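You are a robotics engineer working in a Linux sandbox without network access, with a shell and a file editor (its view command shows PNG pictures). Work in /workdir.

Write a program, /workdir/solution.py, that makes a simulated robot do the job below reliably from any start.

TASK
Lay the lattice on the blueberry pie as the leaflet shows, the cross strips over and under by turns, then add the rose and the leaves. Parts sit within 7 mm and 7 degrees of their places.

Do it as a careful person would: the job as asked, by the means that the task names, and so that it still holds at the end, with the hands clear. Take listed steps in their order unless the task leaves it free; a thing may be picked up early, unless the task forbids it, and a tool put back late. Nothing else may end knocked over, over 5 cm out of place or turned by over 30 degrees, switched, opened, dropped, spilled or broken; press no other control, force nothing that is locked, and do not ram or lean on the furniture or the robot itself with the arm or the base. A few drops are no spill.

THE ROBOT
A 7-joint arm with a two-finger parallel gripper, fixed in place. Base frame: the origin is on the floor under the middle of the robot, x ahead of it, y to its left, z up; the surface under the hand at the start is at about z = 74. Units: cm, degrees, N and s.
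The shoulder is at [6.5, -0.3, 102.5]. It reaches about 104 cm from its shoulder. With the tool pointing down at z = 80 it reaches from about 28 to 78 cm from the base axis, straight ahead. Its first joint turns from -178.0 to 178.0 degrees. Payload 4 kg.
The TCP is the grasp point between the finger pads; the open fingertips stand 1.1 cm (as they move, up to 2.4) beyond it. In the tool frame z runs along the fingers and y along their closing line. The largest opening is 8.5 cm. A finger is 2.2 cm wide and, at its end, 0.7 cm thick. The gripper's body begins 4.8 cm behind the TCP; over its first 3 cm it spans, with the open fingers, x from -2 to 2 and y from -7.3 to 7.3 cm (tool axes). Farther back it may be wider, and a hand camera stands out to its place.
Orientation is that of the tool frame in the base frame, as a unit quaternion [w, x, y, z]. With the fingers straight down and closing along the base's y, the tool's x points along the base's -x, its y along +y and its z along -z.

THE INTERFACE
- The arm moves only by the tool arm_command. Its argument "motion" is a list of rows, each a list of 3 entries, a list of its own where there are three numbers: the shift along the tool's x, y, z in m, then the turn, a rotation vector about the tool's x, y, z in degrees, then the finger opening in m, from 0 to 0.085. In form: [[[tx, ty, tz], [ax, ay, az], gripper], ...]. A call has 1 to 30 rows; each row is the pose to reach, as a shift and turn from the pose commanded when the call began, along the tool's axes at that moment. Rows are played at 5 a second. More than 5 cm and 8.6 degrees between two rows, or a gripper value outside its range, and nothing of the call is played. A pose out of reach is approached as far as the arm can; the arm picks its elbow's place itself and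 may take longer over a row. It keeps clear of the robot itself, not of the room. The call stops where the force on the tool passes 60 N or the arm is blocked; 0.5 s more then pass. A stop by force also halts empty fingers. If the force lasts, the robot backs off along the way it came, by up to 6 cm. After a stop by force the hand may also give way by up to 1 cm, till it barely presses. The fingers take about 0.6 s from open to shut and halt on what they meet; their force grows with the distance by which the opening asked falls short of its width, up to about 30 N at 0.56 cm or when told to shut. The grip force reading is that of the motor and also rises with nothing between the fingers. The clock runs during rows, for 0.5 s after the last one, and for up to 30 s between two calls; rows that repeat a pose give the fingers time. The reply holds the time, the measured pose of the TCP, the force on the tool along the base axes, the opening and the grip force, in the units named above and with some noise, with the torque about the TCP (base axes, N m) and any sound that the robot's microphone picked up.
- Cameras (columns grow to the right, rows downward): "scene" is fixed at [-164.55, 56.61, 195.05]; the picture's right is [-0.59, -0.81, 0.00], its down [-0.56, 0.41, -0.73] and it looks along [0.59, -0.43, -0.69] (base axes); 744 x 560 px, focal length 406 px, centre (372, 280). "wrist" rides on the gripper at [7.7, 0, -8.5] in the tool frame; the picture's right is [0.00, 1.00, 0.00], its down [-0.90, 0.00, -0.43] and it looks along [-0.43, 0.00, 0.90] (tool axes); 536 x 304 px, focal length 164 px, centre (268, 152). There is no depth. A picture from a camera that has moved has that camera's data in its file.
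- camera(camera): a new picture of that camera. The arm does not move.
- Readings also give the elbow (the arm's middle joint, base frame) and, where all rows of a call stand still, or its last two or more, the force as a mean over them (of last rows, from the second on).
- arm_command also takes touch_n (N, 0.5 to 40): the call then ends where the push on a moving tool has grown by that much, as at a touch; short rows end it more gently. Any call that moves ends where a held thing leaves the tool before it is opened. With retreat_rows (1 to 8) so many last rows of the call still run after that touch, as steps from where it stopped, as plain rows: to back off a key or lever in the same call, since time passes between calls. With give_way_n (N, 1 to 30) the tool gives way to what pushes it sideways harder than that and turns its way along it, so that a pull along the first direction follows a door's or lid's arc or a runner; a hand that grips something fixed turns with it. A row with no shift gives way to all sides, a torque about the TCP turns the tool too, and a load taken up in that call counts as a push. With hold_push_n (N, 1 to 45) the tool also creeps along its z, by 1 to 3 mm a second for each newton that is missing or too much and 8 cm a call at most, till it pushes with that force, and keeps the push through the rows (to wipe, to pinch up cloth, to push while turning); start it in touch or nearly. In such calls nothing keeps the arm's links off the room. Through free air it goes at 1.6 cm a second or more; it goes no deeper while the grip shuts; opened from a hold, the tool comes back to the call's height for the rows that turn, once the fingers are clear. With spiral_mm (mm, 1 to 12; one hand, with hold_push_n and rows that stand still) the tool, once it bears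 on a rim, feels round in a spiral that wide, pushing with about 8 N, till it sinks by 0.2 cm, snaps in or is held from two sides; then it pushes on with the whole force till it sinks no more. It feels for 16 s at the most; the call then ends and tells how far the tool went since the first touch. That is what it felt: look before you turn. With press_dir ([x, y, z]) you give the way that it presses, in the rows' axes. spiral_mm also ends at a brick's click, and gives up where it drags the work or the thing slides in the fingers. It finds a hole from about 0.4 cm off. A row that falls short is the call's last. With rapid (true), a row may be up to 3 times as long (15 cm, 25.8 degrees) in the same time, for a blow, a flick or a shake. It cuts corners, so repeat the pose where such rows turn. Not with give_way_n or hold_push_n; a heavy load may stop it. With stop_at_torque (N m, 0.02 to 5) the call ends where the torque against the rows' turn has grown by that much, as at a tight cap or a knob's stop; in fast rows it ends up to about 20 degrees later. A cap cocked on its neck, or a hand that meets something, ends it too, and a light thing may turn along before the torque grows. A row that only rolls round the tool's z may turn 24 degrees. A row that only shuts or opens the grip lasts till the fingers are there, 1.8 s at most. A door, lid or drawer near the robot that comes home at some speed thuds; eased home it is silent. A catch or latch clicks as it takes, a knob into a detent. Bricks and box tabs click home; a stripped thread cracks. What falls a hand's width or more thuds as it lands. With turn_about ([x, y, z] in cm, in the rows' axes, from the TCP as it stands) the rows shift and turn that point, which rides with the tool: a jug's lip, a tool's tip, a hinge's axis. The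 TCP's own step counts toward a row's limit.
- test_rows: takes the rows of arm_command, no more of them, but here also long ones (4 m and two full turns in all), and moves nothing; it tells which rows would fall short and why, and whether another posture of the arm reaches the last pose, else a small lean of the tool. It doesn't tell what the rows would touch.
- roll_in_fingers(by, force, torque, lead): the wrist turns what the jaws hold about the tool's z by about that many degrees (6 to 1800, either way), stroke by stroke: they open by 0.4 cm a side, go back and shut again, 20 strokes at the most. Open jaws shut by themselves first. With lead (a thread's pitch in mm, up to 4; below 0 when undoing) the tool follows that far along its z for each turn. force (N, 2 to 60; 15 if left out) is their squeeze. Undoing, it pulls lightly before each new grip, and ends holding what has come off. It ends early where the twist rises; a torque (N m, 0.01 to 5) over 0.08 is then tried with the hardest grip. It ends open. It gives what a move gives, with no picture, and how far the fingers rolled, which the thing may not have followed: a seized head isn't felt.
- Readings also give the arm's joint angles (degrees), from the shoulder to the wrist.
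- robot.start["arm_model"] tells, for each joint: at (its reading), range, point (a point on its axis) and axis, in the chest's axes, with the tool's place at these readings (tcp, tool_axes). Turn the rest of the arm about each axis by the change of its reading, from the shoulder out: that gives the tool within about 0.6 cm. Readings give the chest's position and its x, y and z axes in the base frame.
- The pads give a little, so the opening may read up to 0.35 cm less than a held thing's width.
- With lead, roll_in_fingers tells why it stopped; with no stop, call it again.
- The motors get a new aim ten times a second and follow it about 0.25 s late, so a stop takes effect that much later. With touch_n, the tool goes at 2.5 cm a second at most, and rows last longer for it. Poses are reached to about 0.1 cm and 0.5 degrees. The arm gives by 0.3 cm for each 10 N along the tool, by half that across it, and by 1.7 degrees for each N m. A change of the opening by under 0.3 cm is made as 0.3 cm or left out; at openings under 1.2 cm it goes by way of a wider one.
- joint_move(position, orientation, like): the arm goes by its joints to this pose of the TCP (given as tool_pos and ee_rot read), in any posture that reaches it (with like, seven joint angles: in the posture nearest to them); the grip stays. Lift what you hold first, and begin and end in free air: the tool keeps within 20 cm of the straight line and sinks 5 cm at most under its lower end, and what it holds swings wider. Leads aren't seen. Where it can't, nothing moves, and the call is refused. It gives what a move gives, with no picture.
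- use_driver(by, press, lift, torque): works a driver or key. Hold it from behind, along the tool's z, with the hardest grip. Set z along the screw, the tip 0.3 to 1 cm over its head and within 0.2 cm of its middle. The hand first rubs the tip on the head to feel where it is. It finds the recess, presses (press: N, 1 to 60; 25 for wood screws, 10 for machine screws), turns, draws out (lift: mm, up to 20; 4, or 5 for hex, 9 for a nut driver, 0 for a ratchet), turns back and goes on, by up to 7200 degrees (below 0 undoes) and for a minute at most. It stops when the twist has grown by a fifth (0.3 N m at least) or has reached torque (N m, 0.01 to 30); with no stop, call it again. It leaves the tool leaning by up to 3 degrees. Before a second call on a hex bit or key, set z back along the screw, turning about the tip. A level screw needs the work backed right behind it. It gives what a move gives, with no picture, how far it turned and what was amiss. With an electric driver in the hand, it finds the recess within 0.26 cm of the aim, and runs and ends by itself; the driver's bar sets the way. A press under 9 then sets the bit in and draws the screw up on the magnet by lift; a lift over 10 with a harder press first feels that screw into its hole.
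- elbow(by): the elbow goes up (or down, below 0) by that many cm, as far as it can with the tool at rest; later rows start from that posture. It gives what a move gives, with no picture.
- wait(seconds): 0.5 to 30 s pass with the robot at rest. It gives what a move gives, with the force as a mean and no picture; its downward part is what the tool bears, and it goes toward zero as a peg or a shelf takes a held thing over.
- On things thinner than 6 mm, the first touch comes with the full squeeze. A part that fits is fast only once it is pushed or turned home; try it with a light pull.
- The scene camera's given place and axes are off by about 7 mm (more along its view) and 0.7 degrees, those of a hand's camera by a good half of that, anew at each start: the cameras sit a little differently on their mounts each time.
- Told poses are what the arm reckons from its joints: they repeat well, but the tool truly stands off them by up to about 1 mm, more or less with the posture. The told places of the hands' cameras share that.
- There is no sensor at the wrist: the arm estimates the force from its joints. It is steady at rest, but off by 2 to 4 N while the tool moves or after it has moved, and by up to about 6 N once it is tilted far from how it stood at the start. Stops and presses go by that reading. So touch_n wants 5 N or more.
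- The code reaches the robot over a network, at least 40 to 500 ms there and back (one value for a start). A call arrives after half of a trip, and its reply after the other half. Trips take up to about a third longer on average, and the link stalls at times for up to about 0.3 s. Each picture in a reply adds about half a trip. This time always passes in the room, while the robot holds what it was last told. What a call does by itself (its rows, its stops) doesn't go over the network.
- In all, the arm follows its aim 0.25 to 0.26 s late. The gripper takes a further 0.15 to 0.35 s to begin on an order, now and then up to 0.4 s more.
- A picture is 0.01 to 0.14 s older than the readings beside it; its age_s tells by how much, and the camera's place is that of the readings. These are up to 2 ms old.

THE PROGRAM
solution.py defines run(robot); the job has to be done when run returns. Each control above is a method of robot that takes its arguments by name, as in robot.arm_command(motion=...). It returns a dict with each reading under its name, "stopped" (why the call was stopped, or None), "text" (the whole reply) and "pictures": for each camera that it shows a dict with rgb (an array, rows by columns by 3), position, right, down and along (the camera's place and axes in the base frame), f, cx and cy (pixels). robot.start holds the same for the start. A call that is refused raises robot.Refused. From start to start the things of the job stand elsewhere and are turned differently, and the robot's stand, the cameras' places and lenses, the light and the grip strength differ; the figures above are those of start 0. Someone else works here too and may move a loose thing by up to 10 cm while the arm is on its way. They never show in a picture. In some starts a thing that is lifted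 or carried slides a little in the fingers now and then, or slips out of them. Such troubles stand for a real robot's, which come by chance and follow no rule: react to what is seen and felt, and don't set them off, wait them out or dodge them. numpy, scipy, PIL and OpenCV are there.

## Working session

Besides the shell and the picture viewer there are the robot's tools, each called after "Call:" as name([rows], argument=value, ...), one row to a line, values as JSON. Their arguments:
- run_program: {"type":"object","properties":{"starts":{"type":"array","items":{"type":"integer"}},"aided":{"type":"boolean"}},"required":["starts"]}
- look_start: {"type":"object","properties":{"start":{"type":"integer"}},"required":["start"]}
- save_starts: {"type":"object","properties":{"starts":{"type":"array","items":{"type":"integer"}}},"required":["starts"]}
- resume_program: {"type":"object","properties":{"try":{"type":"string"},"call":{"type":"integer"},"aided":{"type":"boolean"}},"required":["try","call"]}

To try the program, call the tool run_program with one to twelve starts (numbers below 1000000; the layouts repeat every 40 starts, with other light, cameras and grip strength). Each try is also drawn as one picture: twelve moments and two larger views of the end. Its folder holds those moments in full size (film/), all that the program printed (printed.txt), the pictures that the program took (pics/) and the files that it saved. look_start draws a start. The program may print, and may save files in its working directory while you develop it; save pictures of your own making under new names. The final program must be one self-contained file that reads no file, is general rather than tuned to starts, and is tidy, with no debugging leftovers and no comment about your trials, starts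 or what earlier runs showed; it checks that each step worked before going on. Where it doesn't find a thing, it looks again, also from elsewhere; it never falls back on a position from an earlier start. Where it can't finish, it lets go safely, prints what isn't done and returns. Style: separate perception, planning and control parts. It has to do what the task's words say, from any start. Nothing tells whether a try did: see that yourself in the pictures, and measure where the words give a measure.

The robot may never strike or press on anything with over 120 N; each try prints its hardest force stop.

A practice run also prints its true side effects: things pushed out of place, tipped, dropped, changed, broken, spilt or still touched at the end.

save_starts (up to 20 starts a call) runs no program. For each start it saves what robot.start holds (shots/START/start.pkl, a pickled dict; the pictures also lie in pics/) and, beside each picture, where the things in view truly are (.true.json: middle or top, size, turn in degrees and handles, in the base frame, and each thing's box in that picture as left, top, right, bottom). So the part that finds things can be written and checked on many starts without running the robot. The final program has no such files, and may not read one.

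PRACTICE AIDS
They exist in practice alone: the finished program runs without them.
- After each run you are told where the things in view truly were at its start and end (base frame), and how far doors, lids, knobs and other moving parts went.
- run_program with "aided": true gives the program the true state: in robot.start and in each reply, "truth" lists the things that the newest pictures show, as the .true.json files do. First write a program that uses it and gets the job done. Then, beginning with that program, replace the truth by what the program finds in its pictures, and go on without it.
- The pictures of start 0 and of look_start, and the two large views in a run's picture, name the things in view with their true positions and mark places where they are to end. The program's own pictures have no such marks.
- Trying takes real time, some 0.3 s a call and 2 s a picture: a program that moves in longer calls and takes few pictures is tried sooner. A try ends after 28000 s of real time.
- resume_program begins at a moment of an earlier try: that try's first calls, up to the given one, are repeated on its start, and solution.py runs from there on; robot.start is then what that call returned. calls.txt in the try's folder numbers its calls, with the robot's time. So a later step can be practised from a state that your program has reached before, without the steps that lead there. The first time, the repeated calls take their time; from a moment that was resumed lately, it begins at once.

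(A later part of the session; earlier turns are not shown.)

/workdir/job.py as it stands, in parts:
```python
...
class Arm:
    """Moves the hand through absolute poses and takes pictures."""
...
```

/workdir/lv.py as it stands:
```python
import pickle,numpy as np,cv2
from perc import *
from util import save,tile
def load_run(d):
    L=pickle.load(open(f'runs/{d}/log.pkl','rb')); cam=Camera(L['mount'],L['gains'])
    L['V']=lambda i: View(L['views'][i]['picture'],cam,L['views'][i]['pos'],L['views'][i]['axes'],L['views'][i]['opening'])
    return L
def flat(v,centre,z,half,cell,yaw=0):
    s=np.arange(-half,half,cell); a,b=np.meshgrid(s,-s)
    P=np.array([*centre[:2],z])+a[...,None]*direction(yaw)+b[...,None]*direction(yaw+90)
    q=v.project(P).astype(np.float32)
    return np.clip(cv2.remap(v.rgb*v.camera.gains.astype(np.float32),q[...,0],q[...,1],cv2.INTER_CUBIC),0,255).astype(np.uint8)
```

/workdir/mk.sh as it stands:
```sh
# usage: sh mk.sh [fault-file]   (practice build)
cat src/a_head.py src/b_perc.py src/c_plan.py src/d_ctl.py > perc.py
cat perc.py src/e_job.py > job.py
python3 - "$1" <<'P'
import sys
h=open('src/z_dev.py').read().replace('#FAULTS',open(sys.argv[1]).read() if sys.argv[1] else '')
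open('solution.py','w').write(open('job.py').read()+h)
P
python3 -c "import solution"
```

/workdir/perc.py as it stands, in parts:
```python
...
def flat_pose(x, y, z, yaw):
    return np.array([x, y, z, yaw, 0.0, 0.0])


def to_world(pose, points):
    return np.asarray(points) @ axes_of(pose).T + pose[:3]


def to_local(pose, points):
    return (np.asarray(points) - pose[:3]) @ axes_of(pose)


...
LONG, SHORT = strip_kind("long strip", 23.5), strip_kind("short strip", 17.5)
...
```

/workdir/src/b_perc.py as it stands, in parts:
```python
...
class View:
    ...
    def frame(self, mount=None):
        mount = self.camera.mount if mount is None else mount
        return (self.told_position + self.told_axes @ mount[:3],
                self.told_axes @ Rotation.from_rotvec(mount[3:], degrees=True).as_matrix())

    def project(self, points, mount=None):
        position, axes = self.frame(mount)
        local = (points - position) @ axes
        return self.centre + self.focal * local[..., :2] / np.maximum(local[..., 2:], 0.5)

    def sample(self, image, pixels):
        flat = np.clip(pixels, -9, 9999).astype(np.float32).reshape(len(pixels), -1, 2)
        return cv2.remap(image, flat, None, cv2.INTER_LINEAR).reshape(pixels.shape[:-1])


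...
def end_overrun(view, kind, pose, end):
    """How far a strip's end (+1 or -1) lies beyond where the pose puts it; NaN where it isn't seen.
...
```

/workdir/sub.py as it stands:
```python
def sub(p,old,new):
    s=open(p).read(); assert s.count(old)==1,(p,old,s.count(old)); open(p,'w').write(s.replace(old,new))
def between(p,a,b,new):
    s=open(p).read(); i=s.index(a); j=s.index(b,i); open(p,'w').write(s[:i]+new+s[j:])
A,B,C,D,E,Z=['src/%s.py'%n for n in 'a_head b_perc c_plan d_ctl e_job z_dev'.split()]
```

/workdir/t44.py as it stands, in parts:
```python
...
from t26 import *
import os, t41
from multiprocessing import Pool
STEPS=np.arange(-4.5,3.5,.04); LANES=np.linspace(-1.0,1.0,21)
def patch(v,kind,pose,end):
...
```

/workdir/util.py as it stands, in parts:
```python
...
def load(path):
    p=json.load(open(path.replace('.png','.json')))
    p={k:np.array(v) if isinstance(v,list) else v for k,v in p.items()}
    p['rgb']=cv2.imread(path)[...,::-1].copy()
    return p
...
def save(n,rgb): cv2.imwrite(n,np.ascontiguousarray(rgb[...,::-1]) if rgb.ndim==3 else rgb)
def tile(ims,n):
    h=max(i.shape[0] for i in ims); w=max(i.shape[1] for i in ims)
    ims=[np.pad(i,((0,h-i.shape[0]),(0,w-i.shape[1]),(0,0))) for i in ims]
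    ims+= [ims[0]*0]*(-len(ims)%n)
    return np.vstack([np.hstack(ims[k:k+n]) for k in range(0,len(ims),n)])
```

Call:
run_program(starts=[39,700028,105,106,30021,30059,30067,30005], aided=true)

```text
start 39: the program ran to its end; ended at 823 s after 552 calls; force stops 0; side effects: none; picture: runs/045_start39/film.png
truly, at the start (base frame, cm): short frozen strip middle [43.5, -29.0, 75.2], turned -3.0 degrees; long frozen strip middle [44.1, -19.0, 75.2], turned -3.0 degrees; short frozen strip middle [43.8, -24.0, 75.2], turned -3.0 degrees; short frozen strip middle [41.1, 51.7, 75.2], turned -3.0 degrees; long frozen strip middle [44.4, -14.0, 75.2], turned -3.0 degrees; long frozen strip middle [44.7, -9.0, 75.2], turned -3.0 degrees; long frozen strip middle [40.5, 41.7, 75.2], turned -3.0 degrees; short frozen strip middle [40.8, 46.7, 75.2], turned -3.0 degrees; long frozen strip middle [40.3, 36.7, 75.2], turned -3.0 degrees; long frozen strip middle [40.0, 31.7, 75.2], turned -3.0 degrees; pastry leaf middle [57.7, 48.3, 75.2], turned -93.0 degrees; pastry leaf middle [57.3, 40.9, 75.2], turned -93.0 degrees; pastry leaf middle [57.0, 33.5, 75.2], turned -93.0 degrees; pastry leaf middle [61.3, -12.6, 75.2], turned -93.0 degrees; pastry leaf middle [60.8, -20.0, 75.2], turned -93.0 degrees; pastry leaf middle [60.4, -27.4, 75.2], turned -93.0 degrees
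truly, at the end (base frame, cm): short frozen strip middle [37.9, 11.5, 79.5], turned 90.0 degrees; long frozen strip middle [46.5, 7.1, 80.0], turned 0.0 degrees; short frozen strip middle [46.5, 2.7, 79.0], turned 0.0 degrees; short frozen strip middle [55.4, 11.6, 79.5], turned 90.0 degrees; long frozen strip middle [51.0, 11.5, 79.5], turned 90.0 degrees; long frozen strip middle [46.6, 11.5, 79.0], turned 0.0 degrees; long frozen strip middle [46.6, 15.9, 80.0], turned 0.0 degrees; short frozen strip middle [46.7, 20.4, 79.0], turned 0.0 degrees; long frozen strip middle [42.2, 11.5, 79.5], turned 90.0 degrees; long frozen strip middle [46.5, 11.5, 79.5], turned 90.0 degrees; pastry leaf middle [46.5, 7.1, 80.5], turned -90.0 degrees; pastry leaf middle [46.6, 15.9, 80.5], turned -90.0 degrees; pastry leaf middle [53.2, 7.1, 80.5], turned 147.0 degrees; pastry leaf middle [40.0, 16.0, 80.5], turned -32.0 degrees; pastry leaf middle [39.9, 7.1, 80.5], turned 34.0 degrees; pastry leaf middle [53.1, 15.9, 80.5], turned 34.0 degrees
The lattice, the rose and the leaves are in place.
exam@11 search@44 exam@45 exam@48 exam@51 exam@54 exam@58 exam@61 exam@64 exam@67 exam@71 exam@74 exam@77 exam@80 exam@84 exam@87 exam@90 exam@93 exam@97 exam@100 exam@103 exam@109 exam@113 exam@116 exam@119 exam@122 exam@129 exam@132 exam@135 exam@138 exam@142 exam@145 exam@148 exam@151 exam@155 ex | cpu 102 pics 225

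start 700028: the program ran to its end; ended at 360 s after 257 calls; force stops 0; side effects: none; picture: runs/045_start700028/film.png
truly, at the start (base frame, cm): short frozen strip middle [43.0, -29.2, 75.2], turned -2.0 degrees; long frozen strip middle [43.3, -19.2, 75.2], turned -2.0 degrees; short frozen strip middle [43.2, -24.2, 75.2], turned -2.0 degrees; short frozen strip middle [41.2, 51.7, 75.2], turned 0.0 degrees; long frozen strip middle [43.5, -14.2, 75.2], turned -2.0 degrees; long frozen strip middle [43.6, -9.2, 75.2], turned -2.0 degrees; long frozen strip middle [41.2, 41.7, 75.2], turned 0.0 degrees; short frozen strip middle [41.2, 46.7, 75.2], turned 0.0 degrees; long frozen strip middle [41.2, 36.7, 75.2], turned 0.0 degrees; long frozen strip middle [41.2, 31.7, 75.2], turned 0.0 degrees; pastry leaf middle [58.0, 49.1, 75.2], turned -90.0 degrees; pastry leaf middle [58.0, 41.7, 75.2], turned -90.0 degrees; pastry leaf middle [58.0, 34.3, 75.2], turned -90.0 degrees; pastry leaf middle [60.3, -12.3, 75.2], turned -92.0 degrees; pastry leaf middle [60.1, -19.7, 75.2], turned -92.0 degrees; pastry leaf middle [59.9, -27.1, 75.2], turned -92.0 degrees
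truly, at the end (base frame, cm): short frozen strip middle [55.3, 11.5, 79.5], turned 90.0 degrees; long frozen strip middle [46.5, 7.0, 80.0], turned 0.0 degrees; short frozen strip middle [46.5, 2.7, 79.0], turned 0.0 degrees; short frozen strip middle [37.7, 11.5, 79.5], turned 90.0 degrees; long frozen strip middle [50.8, 11.4, 79.5], turned 90.0 degrees; long frozen strip middle [46.5, 11.4, 79.5], turned 90.0 degrees; long frozen strip middle [46.6, 15.9, 80.0], turned 0.0 degrees; short frozen strip middle [46.6, 20.3, 79.0], turned 0.0 degrees; long frozen strip middle [42.0, 11.5, 79.5], turned 90.0 degrees; long frozen strip middle [46.5, 11.5, 79.0], turned 0.0 degrees; pastry leaf middle [46.6, 7.1, 80.5], turned -91.0 degrees; pastry leaf middle [46.5, 15.9, 80.5], turned -92.0 degrees; pastry leaf middle [53.2, 7.1, 80.5], turned 147.0 degrees; pastry leaf middle [39.9, 15.9, 80.5], turned -33.0 degrees; pastry leaf middle [40.0, 7.1, 80.5], turned 34.0 degrees; pastry leaf middle [53.1, 15.8, 80.5], turned 35.0 degrees
The lattice, the rose and the leaves are in place.
 | cpu 20 pics 78

start 105: the program ran to its end; ended at 402 s after 257 calls; force stops 0; side effects: none; picture: runs/045_start105/film.png
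truly, at the start (base frame, cm): short frozen strip middle [56.2, 8.9, 75.2], turned 41.0 degrees; long frozen strip middle [49.6, 16.4, 75.2], turned 41.0 degrees; short frozen strip middle [52.9, 12.7, 75.2], turned 41.0 degrees; short frozen strip middle [-0.3, 65.9, 75.2], turned 49.0 degrees; long frozen strip middle [46.4, 20.2, 75.2], turned 41.0 degrees; long frozen strip middle [43.1, 24.0, 75.2], turned 41.0 degrees; long frozen strip middle [7.3, 59.4, 75.2], turned 49.0 degrees; short frozen strip middle [3.5, 62.6, 75.2], turned 49.0 degrees; long frozen strip middle [11.1, 56.1, 75.2], turned 49.0 degrees; long frozen strip middle [14.9, 52.9, 75.2], turned 49.0 degrees; pastry leaf middle [12.6, 76.9, 75.2], turned -41.0 degrees; pastry leaf middle [18.2, 72.1, 75.2], turned -41.0 degrees; pastry leaf middle [23.9, 67.3, 75.2], turned -41.0 degrees; pastry leaf middle [57.5, 33.0, 75.2], turned -49.0 degrees; pastry leaf middle [62.4, 27.4, 75.2], turned -49.0 degrees; pastry leaf middle [67.2, 21.8, 75.2], turned -49.0 degrees
truly, at the end (base frame, cm): short frozen strip middle [38.1, 47.3, 79.5], turned 135.0 degrees; long frozen strip middle [35.0, 37.9, 80.0], turned 45.0 degrees; short frozen strip middle [38.2, 34.8, 79.0], turned 45.0 degrees; short frozen strip middle [25.7, 34.8, 79.5], turned 135.0 degrees; long frozen strip middle [35.0, 44.2, 79.5], turned 135.0 degrees; long frozen strip middle [31.9, 41.0, 79.0], turned 46.0 degrees; long frozen strip middle [28.8, 44.1, 80.0], turned 45.0 degrees; short frozen strip middle [25.6, 47.2, 79.0], turned 45.0 degrees; long frozen strip middle [28.8, 37.9, 79.5], turned 135.0 degrees; long frozen strip middle [31.9, 40.9, 79.5], turned 135.0 degrees; pastry leaf middle [34.9, 37.9,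 80.5], turned -45.0 degrees; pastry leaf middle [28.7, 44.2, 80.5], turned -46.0 degrees; pastry leaf middle [39.7, 42.5, 80.5], turned -168.0 degrees; pastry leaf middle [24.1, 39.5, 80.5], turned 9.0 degrees; pastry leaf middle [30.4, 33.1, 80.5], turned 80.0 degrees; pastry leaf middle [33.4, 48.8, 80.5], turned 77.0 degrees
The lattice, the rose and the leaves are in place.
 | cpu 20 pics 78

start 106: the program ran to its end; ended at 365 s after 259 calls; force stops 0; side effects: none; picture: runs/045_start106/film.png
truly, at the start (base frame, cm): short frozen strip middle [68.1, 5.3, 75.2], turned 44.0 degrees; long frozen strip middle [61.1, 12.5, 75.2], turned 44.0 degrees; short frozen strip middle [64.6, 8.9, 75.2], turned 44.0 degrees; short frozen strip middle [9.4, 62.5, 75.2], turned 44.0 degrees; long frozen strip middle [57.7, 16.1, 75.2], turned 44.0 degrees; long frozen strip middle [54.2, 19.7, 75.2], turned 44.0 degrees; long frozen strip middle [16.3, 55.2, 75.2], turned 44.0 degrees; short frozen strip middle [12.9, 58.8, 75.2], turned 44.0 degrees; long frozen strip middle [19.8, 51.6, 75.2], turned 44.0 degrees; long frozen strip middle [23.3, 48.0, 75.2], turned 44.0 degrees; pastry leaf middle [23.4, 72.2, 75.2], turned -46.0 degrees; pastry leaf middle [28.5, 66.8, 75.2], turned -46.0 degrees; pastry leaf middle [68.1, 29.5, 75.2], turned -46.0 degrees; pastry leaf middle [73.2, 24.1, 75.2], turned -46.0 degrees; pastry leaf middle [78.3, 18.8, 75.2], turned -46.0 degrees; pastry rose middle [35.1, 21.1, 74.7], turned -31.0 degrees
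truly, at the end (base frame, cm): short frozen strip middle [48.6, 43.7, 79.5], turned 135.0 degrees; long frozen strip middle [45.6, 34.4, 80.0], turned 45.0 degrees; short frozen strip middle [48.7, 31.3, 79.0], turned 45.0 degrees; short frozen strip middle [36.1, 31.4, 79.5], turned 135.0 degrees; long frozen strip middle [45.6, 40.6, 79.5], turned 135.0 degrees; long frozen strip middle [42.3, 37.5, 79.0], turned 45.0 degrees; long frozen strip middle [39.3, 40.6, 80.0], turned 45.0 degrees; short frozen strip middle [36.3, 43.9, 79.0], turned 45.0 degrees; long frozen strip middle [39.2, 34.5, 79.5], turned 135.0 degrees; long frozen strip middle [42.3, 37.5, 79.5], turned 135.0 degrees; pastry leaf middle [39.4, 40.7, 80.5], turned -46.0 degrees; pastry leaf middle [43.9, 45.3, 80.5], turned -100.0 degrees; pastry leaf middle [34.7, 36.0, 80.5], turned -167.0 degrees; pastry leaf middle [40.8, 29.8, 80.5], turned 80.0 degrees; pastry leaf middle [50.2, 39.1, 80.5], turned 11.0 degrees; pastry leaf middle [45.5, 34.4, 80.5], turned -46.0 degrees
The lattice, the rose and the leaves are in place.
 | cpu 20 pics 78

start 30021: the program ran to its end; ended at 366 s after 257 calls; force stops 0; side effects: none; picture: runs/045_start30021/film.png
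truly, at the start (base frame, cm): short frozen strip middle [48.3, -29.2, 75.2], turned -2.0 degrees; long frozen strip middle [48.7, -19.2, 75.2], turned -2.0 degrees; short frozen strip middle [48.5, -24.2, 75.2], turned -2.0 degrees; short frozen strip middle [46.8, 52.7, 75.2], turned 1.0 degrees; long frozen strip middle [48.9, -14.2, 75.2], turned -2.0 degrees; long frozen strip middle [49.1, -9.2, 75.2], turned -2.0 degrees; long frozen strip middle [47.0, 42.7, 75.2], turned 1.0 degrees; short frozen strip middle [46.9, 47.7, 75.2], turned 1.0 degrees; long frozen strip middle [47.1, 37.7, 75.2], turned 1.0 degrees; long frozen strip middle [47.2, 32.7, 75.2], turned 1.0 degrees; pastry leaf middle [63.7, 50.5, 75.2], turned -89.0 degrees; pastry leaf middle [63.8, 43.1, 75.2], turned -89.0 degrees; pastry leaf middle [64.0, 35.7, 75.2], turned -89.0 degrees; pastry leaf middle [65.8, -12.4, 75.2], turned -92.0 degrees; pastry leaf middle [65.5, -19.8, 75.2], turned -92.0 degrees; pastry leaf middle [65.2, -27.2, 75.2], turned -92.0 degrees
truly, at the end (base frame, cm): short frozen strip middle [60.4, 11.6, 79.5], turned 90.0 degrees; long frozen strip middle [51.6, 7.1, 80.0], turned 0.0 degrees; short frozen strip middle [51.7, 2.7, 79.0], turned 0.0 degrees; short frozen strip middle [42.7, 11.6, 79.5], turned 90.0 degrees; long frozen strip middle [55.9, 11.5, 79.5], turned 90.0 degrees; long frozen strip middle [51.5, 11.5, 79.0], turned 0.0 degrees; long frozen strip middle [51.5, 15.9, 80.0], turned 0.0 degrees; short frozen strip middle [51.7, 20.3, 79.0], turned 0.0 degrees; long frozen strip middle [47.2, 11.6, 79.5], turned 90.0 degrees; long frozen strip middle [51.5, 11.5, 79.5], turned 90.0 degrees; pastry leaf middle [51.6, 7.1, 80.5], turned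 -91.0 degrees; pastry leaf middle [51.5, 15.9, 80.5], turned -90.0 degrees; pastry leaf middle [58.2, 7.1, 80.5], turned 145.0 degrees; pastry leaf middle [44.9, 15.9, 80.5], turned -35.0 degrees; pastry leaf middle [44.9, 7.1, 80.5], turned 34.0 degrees; pastry leaf middle [58.2, 15.9, 80.5], turned 34.0 degrees
The lattice, the rose and the leaves are in place.
 | cpu 20 pics 78

start 30059: the program ran to its end; ended at 369 s after 258 calls; force stops 0; side effects: none; picture: runs/045_start30059/film.png
truly, at the start (base frame, cm): short frozen strip middle [37.2, -35.5, 75.2], turned 5.0 degrees; long frozen strip middle [36.4, -25.5, 75.2], turned 5.0 degrees; short frozen strip middle [36.8, -30.5, 75.2], turned 5.0 degrees; short frozen strip middle [34.1, 46.3, 75.2], turned -1.0 degrees; long frozen strip middle [36.0, -20.5, 75.2], turned 5.0 degrees; long frozen strip middle [35.6, -15.6, 75.2], turned 5.0 degrees; long frozen strip middle [33.9, 36.3, 75.2], turned -1.0 degrees; short frozen strip middle [34.0, 41.3, 75.2], turned -1.0 degrees; long frozen strip middle [33.8, 31.3, 75.2], turned -1.0 degrees; long frozen strip middle [33.6, 26.3, 75.2], turned -1.0 degrees; pastry leaf middle [50.8, 43.3, 75.2], turned -91.0 degrees; pastry leaf middle [50.7, 35.9, 75.2], turned -91.0 degrees; pastry leaf middle [50.5, 28.5, 75.2], turned -91.0 degrees; pastry leaf middle [52.5, -16.8, 75.2], turned -85.0 degrees; pastry leaf middle [53.1, -24.2, 75.2], turned -85.0 degrees; pastry leaf middle [53.7, -31.6, 75.2], turned -85.0 degrees
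truly, at the end (base frame, cm): short frozen strip middle [32.6, 6.6, 79.5], turned 90.0 degrees; long frozen strip middle [41.6, 2.1, 80.0], turned 0.0 degrees; short frozen strip middle [41.7, -2.3, 79.0], turned 0.0 degrees; short frozen strip middle [50.3, 6.6, 79.5], turned 90.0 degrees; long frozen strip middle [37.1, 6.6, 79.5], turned 90.0 degrees; long frozen strip middle [41.5, 6.6, 79.5], turned 90.0 degrees; long frozen strip middle [41.7, 11.0, 80.0], turned 0.0 degrees; short frozen strip middle [41.6, 15.4, 79.0], turned 0.0 degrees; long frozen strip middle [45.9, 6.5, 79.5], turned 90.0 degrees; long frozen strip middle [41.6, 6.5, 79.0], turned 0.0 degrees; pastry leaf middle [41.5, 2.1, 80.5], turned -91.0 degrees; pastry leaf middle [41.5, 11.0, 80.5], turned -91.0 degrees; pastry leaf middle [35.0, 2.1, 80.5], turned -145.0 degrees; pastry leaf middle [34.9, 10.8, 80.5], turned -35.0 degrees; pastry leaf middle [48.1, 11.0, 80.5], turned 35.0 degrees; pastry leaf middle [48.1, 2.0, 80.5], turned -34.0 degrees
The lattice, the rose and the leaves are in place.
 | cpu 20 pics 78

start 30067: the program ran to its end; ended at 370 s after 259 calls; force stops 0; side effects: none; picture: runs/045_start30067/film.png
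truly, at the start (base frame, cm): short frozen strip middle [69.1, 8.0, 75.2], turned 43.0 degrees; long frozen strip middle [62.3, 15.3, 75.2], turned 43.0 degrees; short frozen strip middle [65.7, 11.6, 75.2], turned 43.0 degrees; short frozen strip middle [10.9, 64.5, 75.2], turned 44.0 degrees; long frozen strip middle [58.9, 19.0, 75.2], turned 43.0 degrees; long frozen strip middle [55.5, 22.7, 75.2], turned 43.0 degrees; long frozen strip middle [17.9, 57.4, 75.2], turned 44.0 degrees; short frozen strip middle [14.4, 60.9, 75.2], turned 44.0 degrees; long frozen strip middle [21.4, 53.8, 75.2], turned 44.0 degrees; long frozen strip middle [24.9, 50.2, 75.2], turned 44.0 degrees; pastry leaf middle [24.7, 74.4, 75.2], turned -46.0 degrees; pastry leaf middle [29.9, 69.1, 75.2], turned -46.0 degrees; pastry leaf middle [35.1, 63.9, 75.2], turned -46.0 degrees; pastry leaf middle [69.6, 32.2, 75.2], turned -47.0 degrees; pastry leaf middle [74.7, 26.7, 75.2], turned -47.0 degrees; pastry leaf middle [79.7, 21.3, 75.2], turned -47.0 degrees
truly, at the end (base frame, cm): short frozen strip middle [48.7, 43.8, 79.5], turned 135.0 degrees; long frozen strip middle [45.6, 34.4, 80.0], turned 45.0 degrees; short frozen strip middle [48.7, 31.3, 79.0], turned 45.0 degrees; short frozen strip middle [36.2, 31.3, 79.5], turned 135.0 degrees; long frozen strip middle [45.6, 40.6, 79.5], turned 135.0 degrees; long frozen strip middle [42.5, 37.5, 79.0], turned 45.0 degrees; long frozen strip middle [39.3, 40.6, 80.0], turned 45.0 degrees; short frozen strip middle [36.3, 43.7, 79.0], turned 45.0 degrees; long frozen strip middle [39.3, 34.5, 79.5], turned 136.0 degrees; long frozen strip middle [42.4, 37.5, 79.5], turned 135.0 degrees; pastry leaf middle [39.3, 40.6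, 80.5], turned -48.0 degrees; pastry leaf middle [44.0, 45.3, 80.5], turned -102.0 degrees; pastry leaf middle [34.7, 35.9, 80.5], turned -171.0 degrees; pastry leaf middle [40.9, 29.7, 80.5], turned 80.0 degrees; pastry leaf middle [50.2, 39.1, 80.5], turned 10.0 degrees; pastry leaf middle [45.5, 34.3, 80.5], turned -45.0 degrees
The lattice, the rose and the leaves are in place.
 | cpu 20 pics 78

start 30005: the program ran to its end; ended at 460 s after 257 calls; force stops 0; side effects: none; picture: runs/045_start30005/film.png
truly, at the start (base frame, cm): short frozen strip middle [45.6, -30.9, 75.2], turned -2.0 degrees; long frozen strip middle [45.9, -20.9, 75.2], turned -2.0 degrees; short frozen strip middle [45.8, -25.9, 75.2], turned -2.0 degrees; short frozen strip middle [44.9, 52.7, 75.2], turned -1.0 degrees; long frozen strip middle [46.1, -15.9, 75.2], turned -2.0 degrees; long frozen strip middle [46.2, -10.9, 75.2], turned -2.0 degrees; long frozen strip middle [44.8, 42.7, 75.2], turned -1.0 degrees; short frozen strip middle [44.8, 47.7, 75.2], turned -1.0 degrees; long frozen strip middle [44.7, 37.7, 75.2], turned -1.0 degrees; long frozen strip middle [44.7, 32.7, 75.2], turned -1.0 degrees; pastry leaf middle [61.6, 50.0, 75.2], turned -91.0 degrees; pastry leaf middle [61.6, 42.6, 75.2], turned -91.0 degrees; pastry leaf middle [61.5, 35.2, 75.2], turned -91.0 degrees; pastry leaf middle [62.9, -13.9, 75.2], turned -92.0 degrees; pastry leaf middle [62.7, -21.3, 75.2], turned -92.0 degrees; pastry leaf middle [62.5, -28.7, 75.2], turned -92.0 degrees
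truly, at the end (base frame, cm): short frozen strip middle [42.8, 11.6, 79.5], turned 90.0 degrees; long frozen strip middle [51.5, 7.1, 80.0], turned 0.0 degrees; short frozen strip middle [51.6, 2.7, 79.0], turned 0.0 degrees; short frozen strip middle [60.3, 11.6, 79.5], turned 90.0 degrees; long frozen strip middle [47.1, 11.6, 79.5], turned 90.0 degrees; long frozen strip middle [51.5, 11.5, 79.5], turned 90.0 degrees; long frozen strip middle [51.5, 15.9, 80.0], turned 0.0 degrees; short frozen strip middle [51.7, 20.3, 79.0], turned 0.0 degrees; long frozen strip middle [56.0, 11.6, 79.5], turned 90.0 degrees; long frozen strip middle [51.5, 11.5, 79.0], turned 0.0 degrees; pastry leaf middle [51.5, 7.2, 80.5], turned -91.0 degrees; pastry leaf middle [51.5, 16.0, 80.5], turned -89.0 degrees; pastry leaf middle [58.1, 7.1, 80.5], turned 144.0 degrees; pastry leaf middle [45.1, 15.9, 80.5], turned -33.0 degrees; pastry leaf middle [45.0, 7.1, 80.5], turned 35.0 degrees; pastry leaf middle [58.2, 15.9, 80.5], turned 34.0 degrees
The lattice, the rose and the leaves are in place.
 | cpu 20 pics 78
```

```bash
cd /workdir; f=runs/045_start39/log.txt; head -3 $f | cut -c1-330; grep -A3 "locate #10" $f | cut -c1-130; grep -n -B2 "SEARCH" $f | cut -c1-140; grep "spot #.* z75.5" $f | sed -E "s/'(sh|lo)', //g" | tail -n +3 | cut -c1-200; grep "examine #" $f | awk '{print $2,$3,$4,$5,$6,$10}' | sed -E 's/,[0-9]+,[0-9]+//' | tr '\n' ';'
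```

```text
   spot #1 z75.5 [('sh', 42, 47, 177), ('sh', 44, -25, 177), ('sh', 42, 52, 177), ('lo', 41, 32, 177), ('lo', 41, 42, 177), ('sh', 44, 37, 177), ('lo', 45, -10, 177), ('lo', 44, -15, 177), ('lo', 44, -20, 177), ('sh', 32, 29, 171)]
   spot #1 z75.5 [('le', 58, 48, 90), ('le', 57, 41, 90), ('le', 61, -13, 90), ('ro', 29, 0, 0), ('le', 57, 33, 75), ('le', 61, -20, 90), ('le', 60, -27, 105)]
mount [-0.26 0.14 0.80 0.00 0.09 -0.51] pie [46.57 11.50 78.80 89.91 0.00 0.00] stock shshshlololololololelelerolelele views 7
   locate #10 [43.23 11.57 79.30 179.61 0.00 0.00] sup 0.84/170 true -3.37 0.05 0.00 0.4 t0
   EXAMINE [43.23 11.57 79.30 179.61 0.00 0.00]
   examine #11,12,13 [46.51 11.56 79.35 179.60 -0.23 0.60] sup 1.00/269 true -0.09 0.06 -0.05 0.4 t0
   examine #14,15,16 [43.35 11.55 79.37 179.55 -0.38 -4.28] sup 0.85/331 true -3.26 0.03 -0.05 0.5 t0
56-   DONE true 0.12 -0.03 0.00 0.1 t0
57-== cross strip short strip 0 8.8 call 128 t 199.4
58:   SEARCH [46.57 11.50 78.80 89.91 0.00 0.00]
   spot #44 z75.5 [(29, 29, 165), (39, -1, 174), (34, -18, 165), (24, -9, 177), (34, -5, 177), (50, -38, 12), (27, 53, 102), (35, 2, 105), (44, -29, 177), (32, 15, 45)]
   spot #57 z75.5 [(31, 28, 174), (28, 44, 81), (50, -30, 171), (27, 52, 105), (28, 31, 87), (43, -36, 93), (28, 10, 93), (44, -6, 9), (33, 23, 42), (31, 12, 117)]
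   spot #70 z75.5 [(31, -13, 87), (41, -4, 6), (2, -1, 18), (32, 23, 45), (27, 3, 90), (36, -1, 45), (40, -1, 24), (29, 27, 108), (12, -2, 162), (6, -3, 0)]
   spot #83 z75.5 [(27, 25, 87), (30, 9, 63), (4, -4, 18), (35, 27, 168), (32, 23, 45), (35, -4, 168), (30, 14, 117), (35, 3, 105), (40, -1, 174), (29, -21, 24)]
   spot #96 z75.5 [(27, 30, 81), (29, 28, 171), (28, 50, 99), (48, -29, 171), (28, 10, 93), (27, -10, 81), (43, -36, 93), (32, 22, 51), (34, 4, 96), (30, -7, 60)]
   spot #112 z75.5 [(2, -1, 18), (32, -6, 90), (36, -4, 177), (32, 23, 39), (37, -2, 153), (29, 28, 117), (26, 5, 63), (34, 3, 99), (29, -7, 114), (28, 12, 105)]
   spot #128 z75.5 [(27, 23, 90), (4, -4, 18), (35, 27, 168), (35, 2, 105), (31, 12, 123), (30, 8, 63), (35, -4, 177), (24, 7, 162), (32, 18, 30), (32, 2, 120)]
   spot #141 z75.5 [(28, 46, 81), (32, 29, 174), (33, 14, 45), (33, 4, 144), (33, 25, 36), (33, 11, 144), (40, 59, 135), (27, 58, 93), (29, 27, 126), (33, -2, 114)]
   spot #154 z75.5 [(27, 50, 111), (43, -29, 177), (32, -7, 84), (28, -10, 84), (27, 10, 99), (30, -28, 60), (43, -37, 93), (34, -16, 156), (50, -37, 3), (35, -5, 0)]
   spot #170 z75.5 [(44, -29, 177), (51, -8, 3), (35, -2, 132), (35, -6, 162), (35, -18, 168), (27, -36, 111), (32, -33, 39), (50, -38, 9), (29, -9, 111), (27, -26, 54)]
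#11 [46.51 11.56 79.35 179.60 1.00/269;#14 [43.35 11.55 79.37 179.55 0.85/331;#17 [46.42 11.56 79.35 179.61 1.00/271;#45 [41.38 -0.08 81.90 68.07 0.00/20;#48 [33.03 12.99 79.78 167.95 0.11/148;#51 [34.77 18.04 81.91 52.94 0.12/188;#54 [33.49 29.37 74.10 176.94 0.00/365;#58 [36.77 11.84 79.46 177.66 0.00/54;#61 [34.32 5.64 78.35 176.75 0.00/150;#64 [38.70 14.89 78.61 56.14 0.25/122;#67 [33.97 29.29 73.87 175.77 0.00/342;#71 [41.54 2.49 83.11 8.25 0.00/106;#74 [38.06 4.03 78.33 112.08 0.21/80;#77 [47.88 0.26 84.70 -1.16 0.00/155;#80 [31.19 -12.13 74.14 86.54 0.41/296;#84 [41.29 3.52 79.35 96.03 0.34/104;#87 [35.69 9.75 82.88 59.74 0.00/190;#90 [33.63 15.42 84.55 108.70 0.09/181;#93 [25.75 28.36 73.99 89.78 0.00/358;#97 [35.33 17.82 79.07 25.25 0.00/71;#100 [36.80 3.63 78.24 86.75 0.00/135;#103 [38.27 -3.47 84.08 81.29 0.48/52;#106 [37.94 -14.16 90.70 86.59 0.00/44;#109 [25.71 31.65 73.89 89.90 0.00/331;#113 [39.04 2.59 79.96 15.71 0.34/80;#116 [37.61 17.29 78.34 97.55 0.00/138;#119 [36.23 1.27 77.01 10.45 0.00/104;#122 [31.28 -14.21 74.82 86.47 0.77/172;#125 [31.09 -13.58 74.16 86.39 0.45/306;#129 [38.82 2.90 78.15 118.30 0.32/65;#132 [36.28 28.33 74.05 167.34 0.00/341;#135 [35.04 2.25 78.73 141.73 0.18/283;#138 [25.72 24.02 73.97 89.81 0.00/342;#142 [31.71 7.62 78.19 195.68 0.00/188;#145 [33.89 -2.29 79.01 149.99 0.00/135;#148 [32.84 13.59 73.87 34.02 0.14/161;#151 [27.31 43.40 81.06 87.17 0.00/199;#155 [28.90 2.44 78.87 75.21 0.37/115;#158 [29.49 4.36 80.76 76.80 0.00/295;#161 [48.29 24.76 81.05 -0.24 0.00/188;#164 [32.15 8.73 78.85 87.33 0.00/299;#167 [25.75 45.87 74.03 89.82 0.00/293;#171 [49.23 -6.78 73.77 6.72 0.00/194;#174 [36.43 -2.15 75.61 136.44 0.00/251;#177 [51.74 -6.77 74.05 -3.45 0.60/252;#180 [43.48 -29.01 75.50 176.29 0.96/311;
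```

```bash
cd /workdir; python3 - <<'E'
from endchk import *
np.set_printoptions(linewidth=200,suppress=True)
L=load_run('045_start39'); ims=[]
for i in (10,11,14):
    view=L['V'](i); kind=LONG; pose=flat_pose(46.57,11.55,79.3,179.6)
    side=np.sign(to_local(pose,view.frame()[0])[0])
    print(i,[perc.end_overrun(view,kind,pose,e) for e in (side,-side)])
    for end in (side,-side):
        steps = np.arange(-4.5, 3.5, 0.04)
        lanes = np.broadcast_arrays(end * (kind.length / 2 + steps[:, None]), np.linspace(-0.8, 0.8, 11), 0.0)
        pixels = view.project(to_world(pose, np.stack(lanes, axis=-1)))
        light = np.log(view.sample(view.channels["light"], pixels) + 10).mean(axis=1)
        slope = np.abs(gaussian_filter1d(light, 2.0, order=1, mode="nearest")) / 0.04
        seen = np.logical_and.accumulate(view.sample(view.clear, pixels).min(axis=1) > 0.99)
        print('  ',steps[seen].max() if seen.any() else None,slope[88:].reshape(-1,8).max(1).round(2))
    ims.append(cv2.resize(view.rgb.astype(np.uint8)[:,150:386],None,fx=2,fy=2))
save('t1.png',tile(ims,3))
E
```

```text
10 [nan, np.float64(3.340000000000007)]
   0.9400000000000048 [ 0.03  0.01  0.12  0.31  0.26  1.21 12.47  5.26  0.    0.    0.    0.    0.    0.  ]
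   3.460000000000007 [0.   0.01 0.07 0.12 0.05 0.01 0.01 0.02 0.02 0.01 0.01 0.01 0.07 0.66]
11 [nan, np.float64(0.14000000000000412)]
   -2.419999999999998 [0. 0. 0. 0. 0. 0. 0. 0. 0. 0. 0. 0. 0. 0.]
   3.460000000000007 [0.   0.   0.03 0.4  0.32 0.06 0.01 0.01 0.   0.   0.   0.   0.   0.  ]
14 [nan, np.float64(3.340000000000007)]
   0.8600000000000048 [ 0.02  0.01  0.09  0.26  0.35  3.81 12.59  0.31  0.    0.    0.    0.    0.    0.  ]
   3.460000000000007 [0.   0.   0.04 0.03 0.02 0.   0.   0.   0.   0.   0.01 0.   0.06 0.45]
```

View /workdir/t1.png

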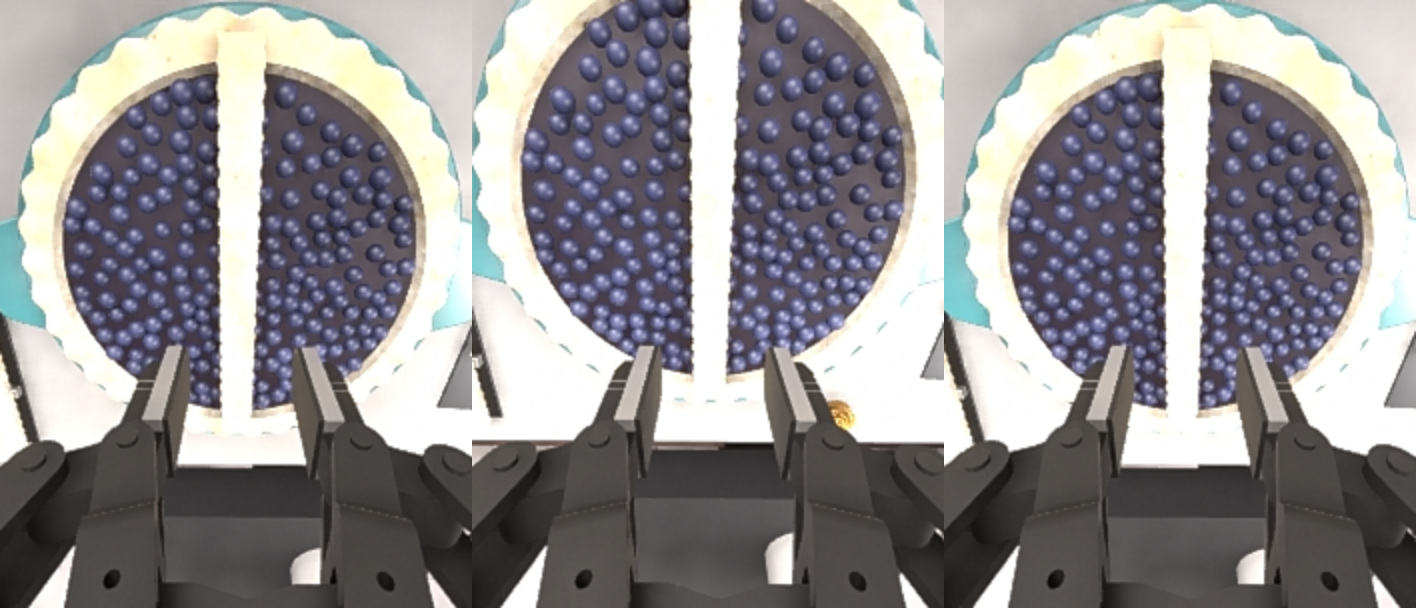

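```bash
cd /workdir; python3 - <<'E'
from sub import *
between(B,'    sharp = steps[peaks > 0.36]','\n\ndef midrib_turn','''    sharp = np.min(steps[peaks > 0.36], initial=np.inf)
    if sharp > 0.5 and peaks[np.abs(steps) < 0.2].max() > 0.14:
        return 0.0
    return sharp if steps[5] < sharp < np.inf else np.nan
''')
E
sh mk.sh; python3 - <<'E'
s=open('/workdir/lv.py').read()
if 'GAIN' not in s:
    s=s.replace("    L['V']=","    import os\n    for v in L['views'] if 'GAIN' in os.environ else []: v['picture']['rgb']=np.clip(v['picture']['rgb']*float(os.environ['GAIN']),0,255).astype(np.uint8)\n    L['V']=")
    open('/workdir/lv.py','w').write(s)
E
python3 endchk.py 045 044 038; GAIN=1.25 python3 endchk.py 045 038
```

```text
rack 250 near nan 0 near bad 0 far nan 2 far bad 2 shift bad 0
hand 503 near nan 302 near bad 0 far nan 446 far bad 4 shift bad 0
pie 251 near nan 0 near bad 0 far nan 11 far bad 15 shift bad 0
rack 199 near nan 0 near bad 0 far nan 17 far bad 10 shift bad 0
hand 399 near nan 241 near bad 0 far nan 358 far bad 4 shift bad 1
pie 199 near nan 0 near bad 1 far nan 22 far bad 31 shift bad 1
045_start39 22 hand nan 0.94
045_start39 31 pie 0.62 nan
```

```bash
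cd /workdir; python3 - <<'E'
import pickle,numpy as np
from scipy.ndimage import gaussian_filter1d as G
R=pickle.load(open('endprof.pkl','rb')); steps=np.arange(-4.5,3.5,.04)
for nm,agg in (('mean',np.mean),('median',np.median)):
    S=np.array([np.abs(agg(G(np.log(r[2].mean(-1)+10),2,order=1,mode='nearest',axis=0),axis=1))/.04 for r in R])
    P=S*(S>=np.maximum(np.roll(S,-1,1),np.roll(S,-2,1)))
    print(nm,[(round(c,1),int((P[:,np.abs(steps-c)<.2].max(1)>.14).sum())) for c in np.r_[np.arange(-4.2,-.9,.3),-.8,-.7,-.6,-.5].tolist()],np.sort(S[:,np.abs(steps)<.3].max(1))[:5].round(2))
E
cat fault.sh; cat src/f_base.py
```

```text
mean [(-4.2, 0), (-3.9, 0), (-3.6, 0), (-3.3, 0), (-3.0, 33), (-2.7, 75), (-2.4, 0), (-2.1, 0), (-1.8, 1), (-1.5, 1), (-1.2, 0), (-0.9, 0), (-0.8, 0), (-0.7, 0), (-0.6, 0), (-0.5, 0)] [0.33 0.43 0.44 0.45 0.49]
median [(-4.2, 0), (-3.9, 0), (-3.6, 0), (-3.3, 0), (-3.0, 0), (-2.7, 2), (-2.4, 0), (-2.1, 0), (-1.8, 0), (-1.5, 0), (-1.2, 0), (-0.9, 0), (-0.8, 0), (-0.7, 0), (-0.6, 0), (-0.5, 0)] [0.21 0.33 0.44 0.47 0.48]
# usage: sh fault.sh 'SEED=..; DROP_AT=..; RATES=..'
(echo "$1"; cat src/f_base.py) > src/f_now.py && sh mk.sh src/f_now.py
_RNG = None
def _rng(j):
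    global _RNG
    if _RNG is None: _RNG = np.random.default_rng(SEED + int(round(j.pie.pose[0] / 1.7)) * 100 + abs(int(round(j.pie.pose[1] / 1.7))) + int(abs(j.arm.camera.gains[0] * 20)) * 10000)
    return _RNG
_F = dict(fault=None)
_put = Job.put_in_place
def _faulty_put(j, place, part):
    rng = _rng(j); _F.update(fault=None, job=j)
    rates = RATES['strip' if place.kind.is_strip else 'deco']
    u = rng.random()
    for name, p in rates.items():
        if u < p: _F['fault'] = name; break
        u -= p
    if _F['fault'] == 'moved' and part is not None:
        d = direction(rng.uniform(0, 360)) * rng.uniform(2, 10); part = Thing(part.kind, part.pose + np.r_[d, rng.uniform(-20, 20), 0, 0])
        print('FAULT moved', _p(d)); _F['fault'] = None
    if _F['fault'] == 'pie':
        d = direction(rng.uniform(0, 360)) * rng.uniform(.6, 8); j.pie.pose = j.pie.pose + np.r_[d, rng.uniform(-15, 15), 0, 0]
        print('FAULT pie', _p(d)); _F['fault'] = None
    return _put(j, place, part)
Job.put_in_place = _faulty_put
_transfer = Job.transfer
def _faulty_transfer(j, place, part, *a, **k):
    if _F['fault'] == 'slide':
        by = _RNG.choice([-1, 1]) * _RNG.uniform(.5, 1.4 if part.kind.is_strip else .8); print('FAULT slide %.2f' % by); _F['fault'] = None
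        part = Thing(part.kind, np.r_[to_world(part.pose, [by, 0, 0]), part.pose[3:]])
    _F['kind'] = part.kind; _F['part'] = part
    return _transfer(j, place, part, *a, **k)
Job.transfer = _faulty_transfer
_travel = Arm.travel
def _faulty_travel(arm, goal, height=TRAVEL_Z, opening=None):
    if _F['fault'] == 'drop' and sys._getframe(2).f_code.co_name == 'carry' and distance(goal.position, arm.hand.position) > 3:
        f = _RNG.uniform(*DROP_AT); h = arm.hand; _F['fault'] = None; pinch = arm.opening
        turn = goal.twist - h.twist + wrap(azimuth(goal.position) - azimuth(h.position))
        arm.move(Hand(h.position + f * (goal.position - h.position), h.heading + f * turn, h.tilt)); arm.grip(pinch + 1); arm.grip(pinch)
        print('FAULT drop %.2f at' % f, _p(to_local(_F['job'].pie.pose, arm.hand.position)))
    return _travel(arm, goal, height, opening)
Arm.travel = _faulty_travel
_lower = Arm.lower
def _faulty_lower(arm, goal):
    if _F['fault'] == 'miss' and sys._getframe(1).f_code.co_name == 'carry':
        d = direction(_RNG.uniform(0, 360)) * _RNG.uniform(.3, .9); t = _RNG.uniform(-1, 1) * (4 if _F['kind'].is_strip else 12); _F['fault'] = None
        print('FAULT miss', _p(d), round(t, 1)); goal = Hand(goal.position + d, goal.heading + t, goal.tilt)
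    return _lower(arm, goal)
Arm.lower = _faulty_lower
```

```bash
cd /workdir; python3 - <<'E'
import pickle,numpy as np
from scipy.ndimage import gaussian_filter1d as G
R=pickle.load(open('endprof.pkl','rb')); steps=np.arange(-4.5,3.5,.04)
for nm,agg in (('trim2',lambda x:np.sort(x,1)[:,2:-2].mean(1)),('dark2',lambda x:np.sort(x,1)[:,2:].mean(1)),('med',lambda x:np.median(x,1))):
    S=np.array([np.abs(G(agg(np.log(r[2].mean(-1)+10)),2,order=1,mode='nearest'))/.04 for r in R])
    P=S*(S>=np.maximum(np.roll(S,-1,1),np.roll(S,-2,1)))
    print(nm,[(round(c,1),n) for c in np.r_[np.arange(-4.2,-.9,.3),-.8,-.7,-.6,-.5].tolist() if (n:=int((P[:,np.abs(steps-c)<.2].max(1)>.14).sum()))],np.sort(S[:,np.abs(steps)<.3].max(1))[:5].round(2))
E
head -1 src/f_now.py
```

```text
trim2 [] [0.25 0.34 0.42 0.45 0.47]
dark2 [] [0.23 0.29 0.39 0.42 0.44]
med [(-0.6, 1), (-0.5, 1)] [0.2  0.35 0.42 0.44 0.48]
SEED=131; DROP_AT=(0.05,0.98); RATES=dict(strip=dict(drop=.16),deco=dict(drop=.16))
```

```bash
cd /workdir; python3 - <<'E'
from sub import *
sub(B,'''    light = np.log(view.sample(view.channels["light"], pixels) + 10).mean(axis=1)
''','''    light = np.log(np.sort(view.sample(view.channels["light"], pixels))[:, 2:-2] + 10).mean(axis=1)  # without specks
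''')
sub(B,'peaks > 0.36','peaks > 0.34')
E
sh mk.sh; python3 endchk.py 045 044 038; awk 'length>120' job.py
cat > src/f_gain.py <<'E'
_view_of0 = Arm.view_of
def _vo(arm, picture): return _view_of0(arm, {**picture, 'rgb': np.clip(picture['rgb'] * GAIN, 0, 255).astype(np.uint8)})
Arm.view_of = _vo
E
sh fault.sh "$(echo 'GAIN=1.28; SEED=7; DROP_AT=(0.05,0.98); RATES=dict(strip=dict(slide=.15,miss=.1),deco=dict(slide=.1,miss=.1))'; cat src/f_gain.py)"
```

```text
rack 250 near nan 0 near bad 0 far nan 2 far bad 2 shift bad 0
hand 503 near nan 302 near bad 0 far nan 446 far bad 4 shift bad 0
pie 251 near nan 0 near bad 0 far nan 12 far bad 15 shift bad 0
```

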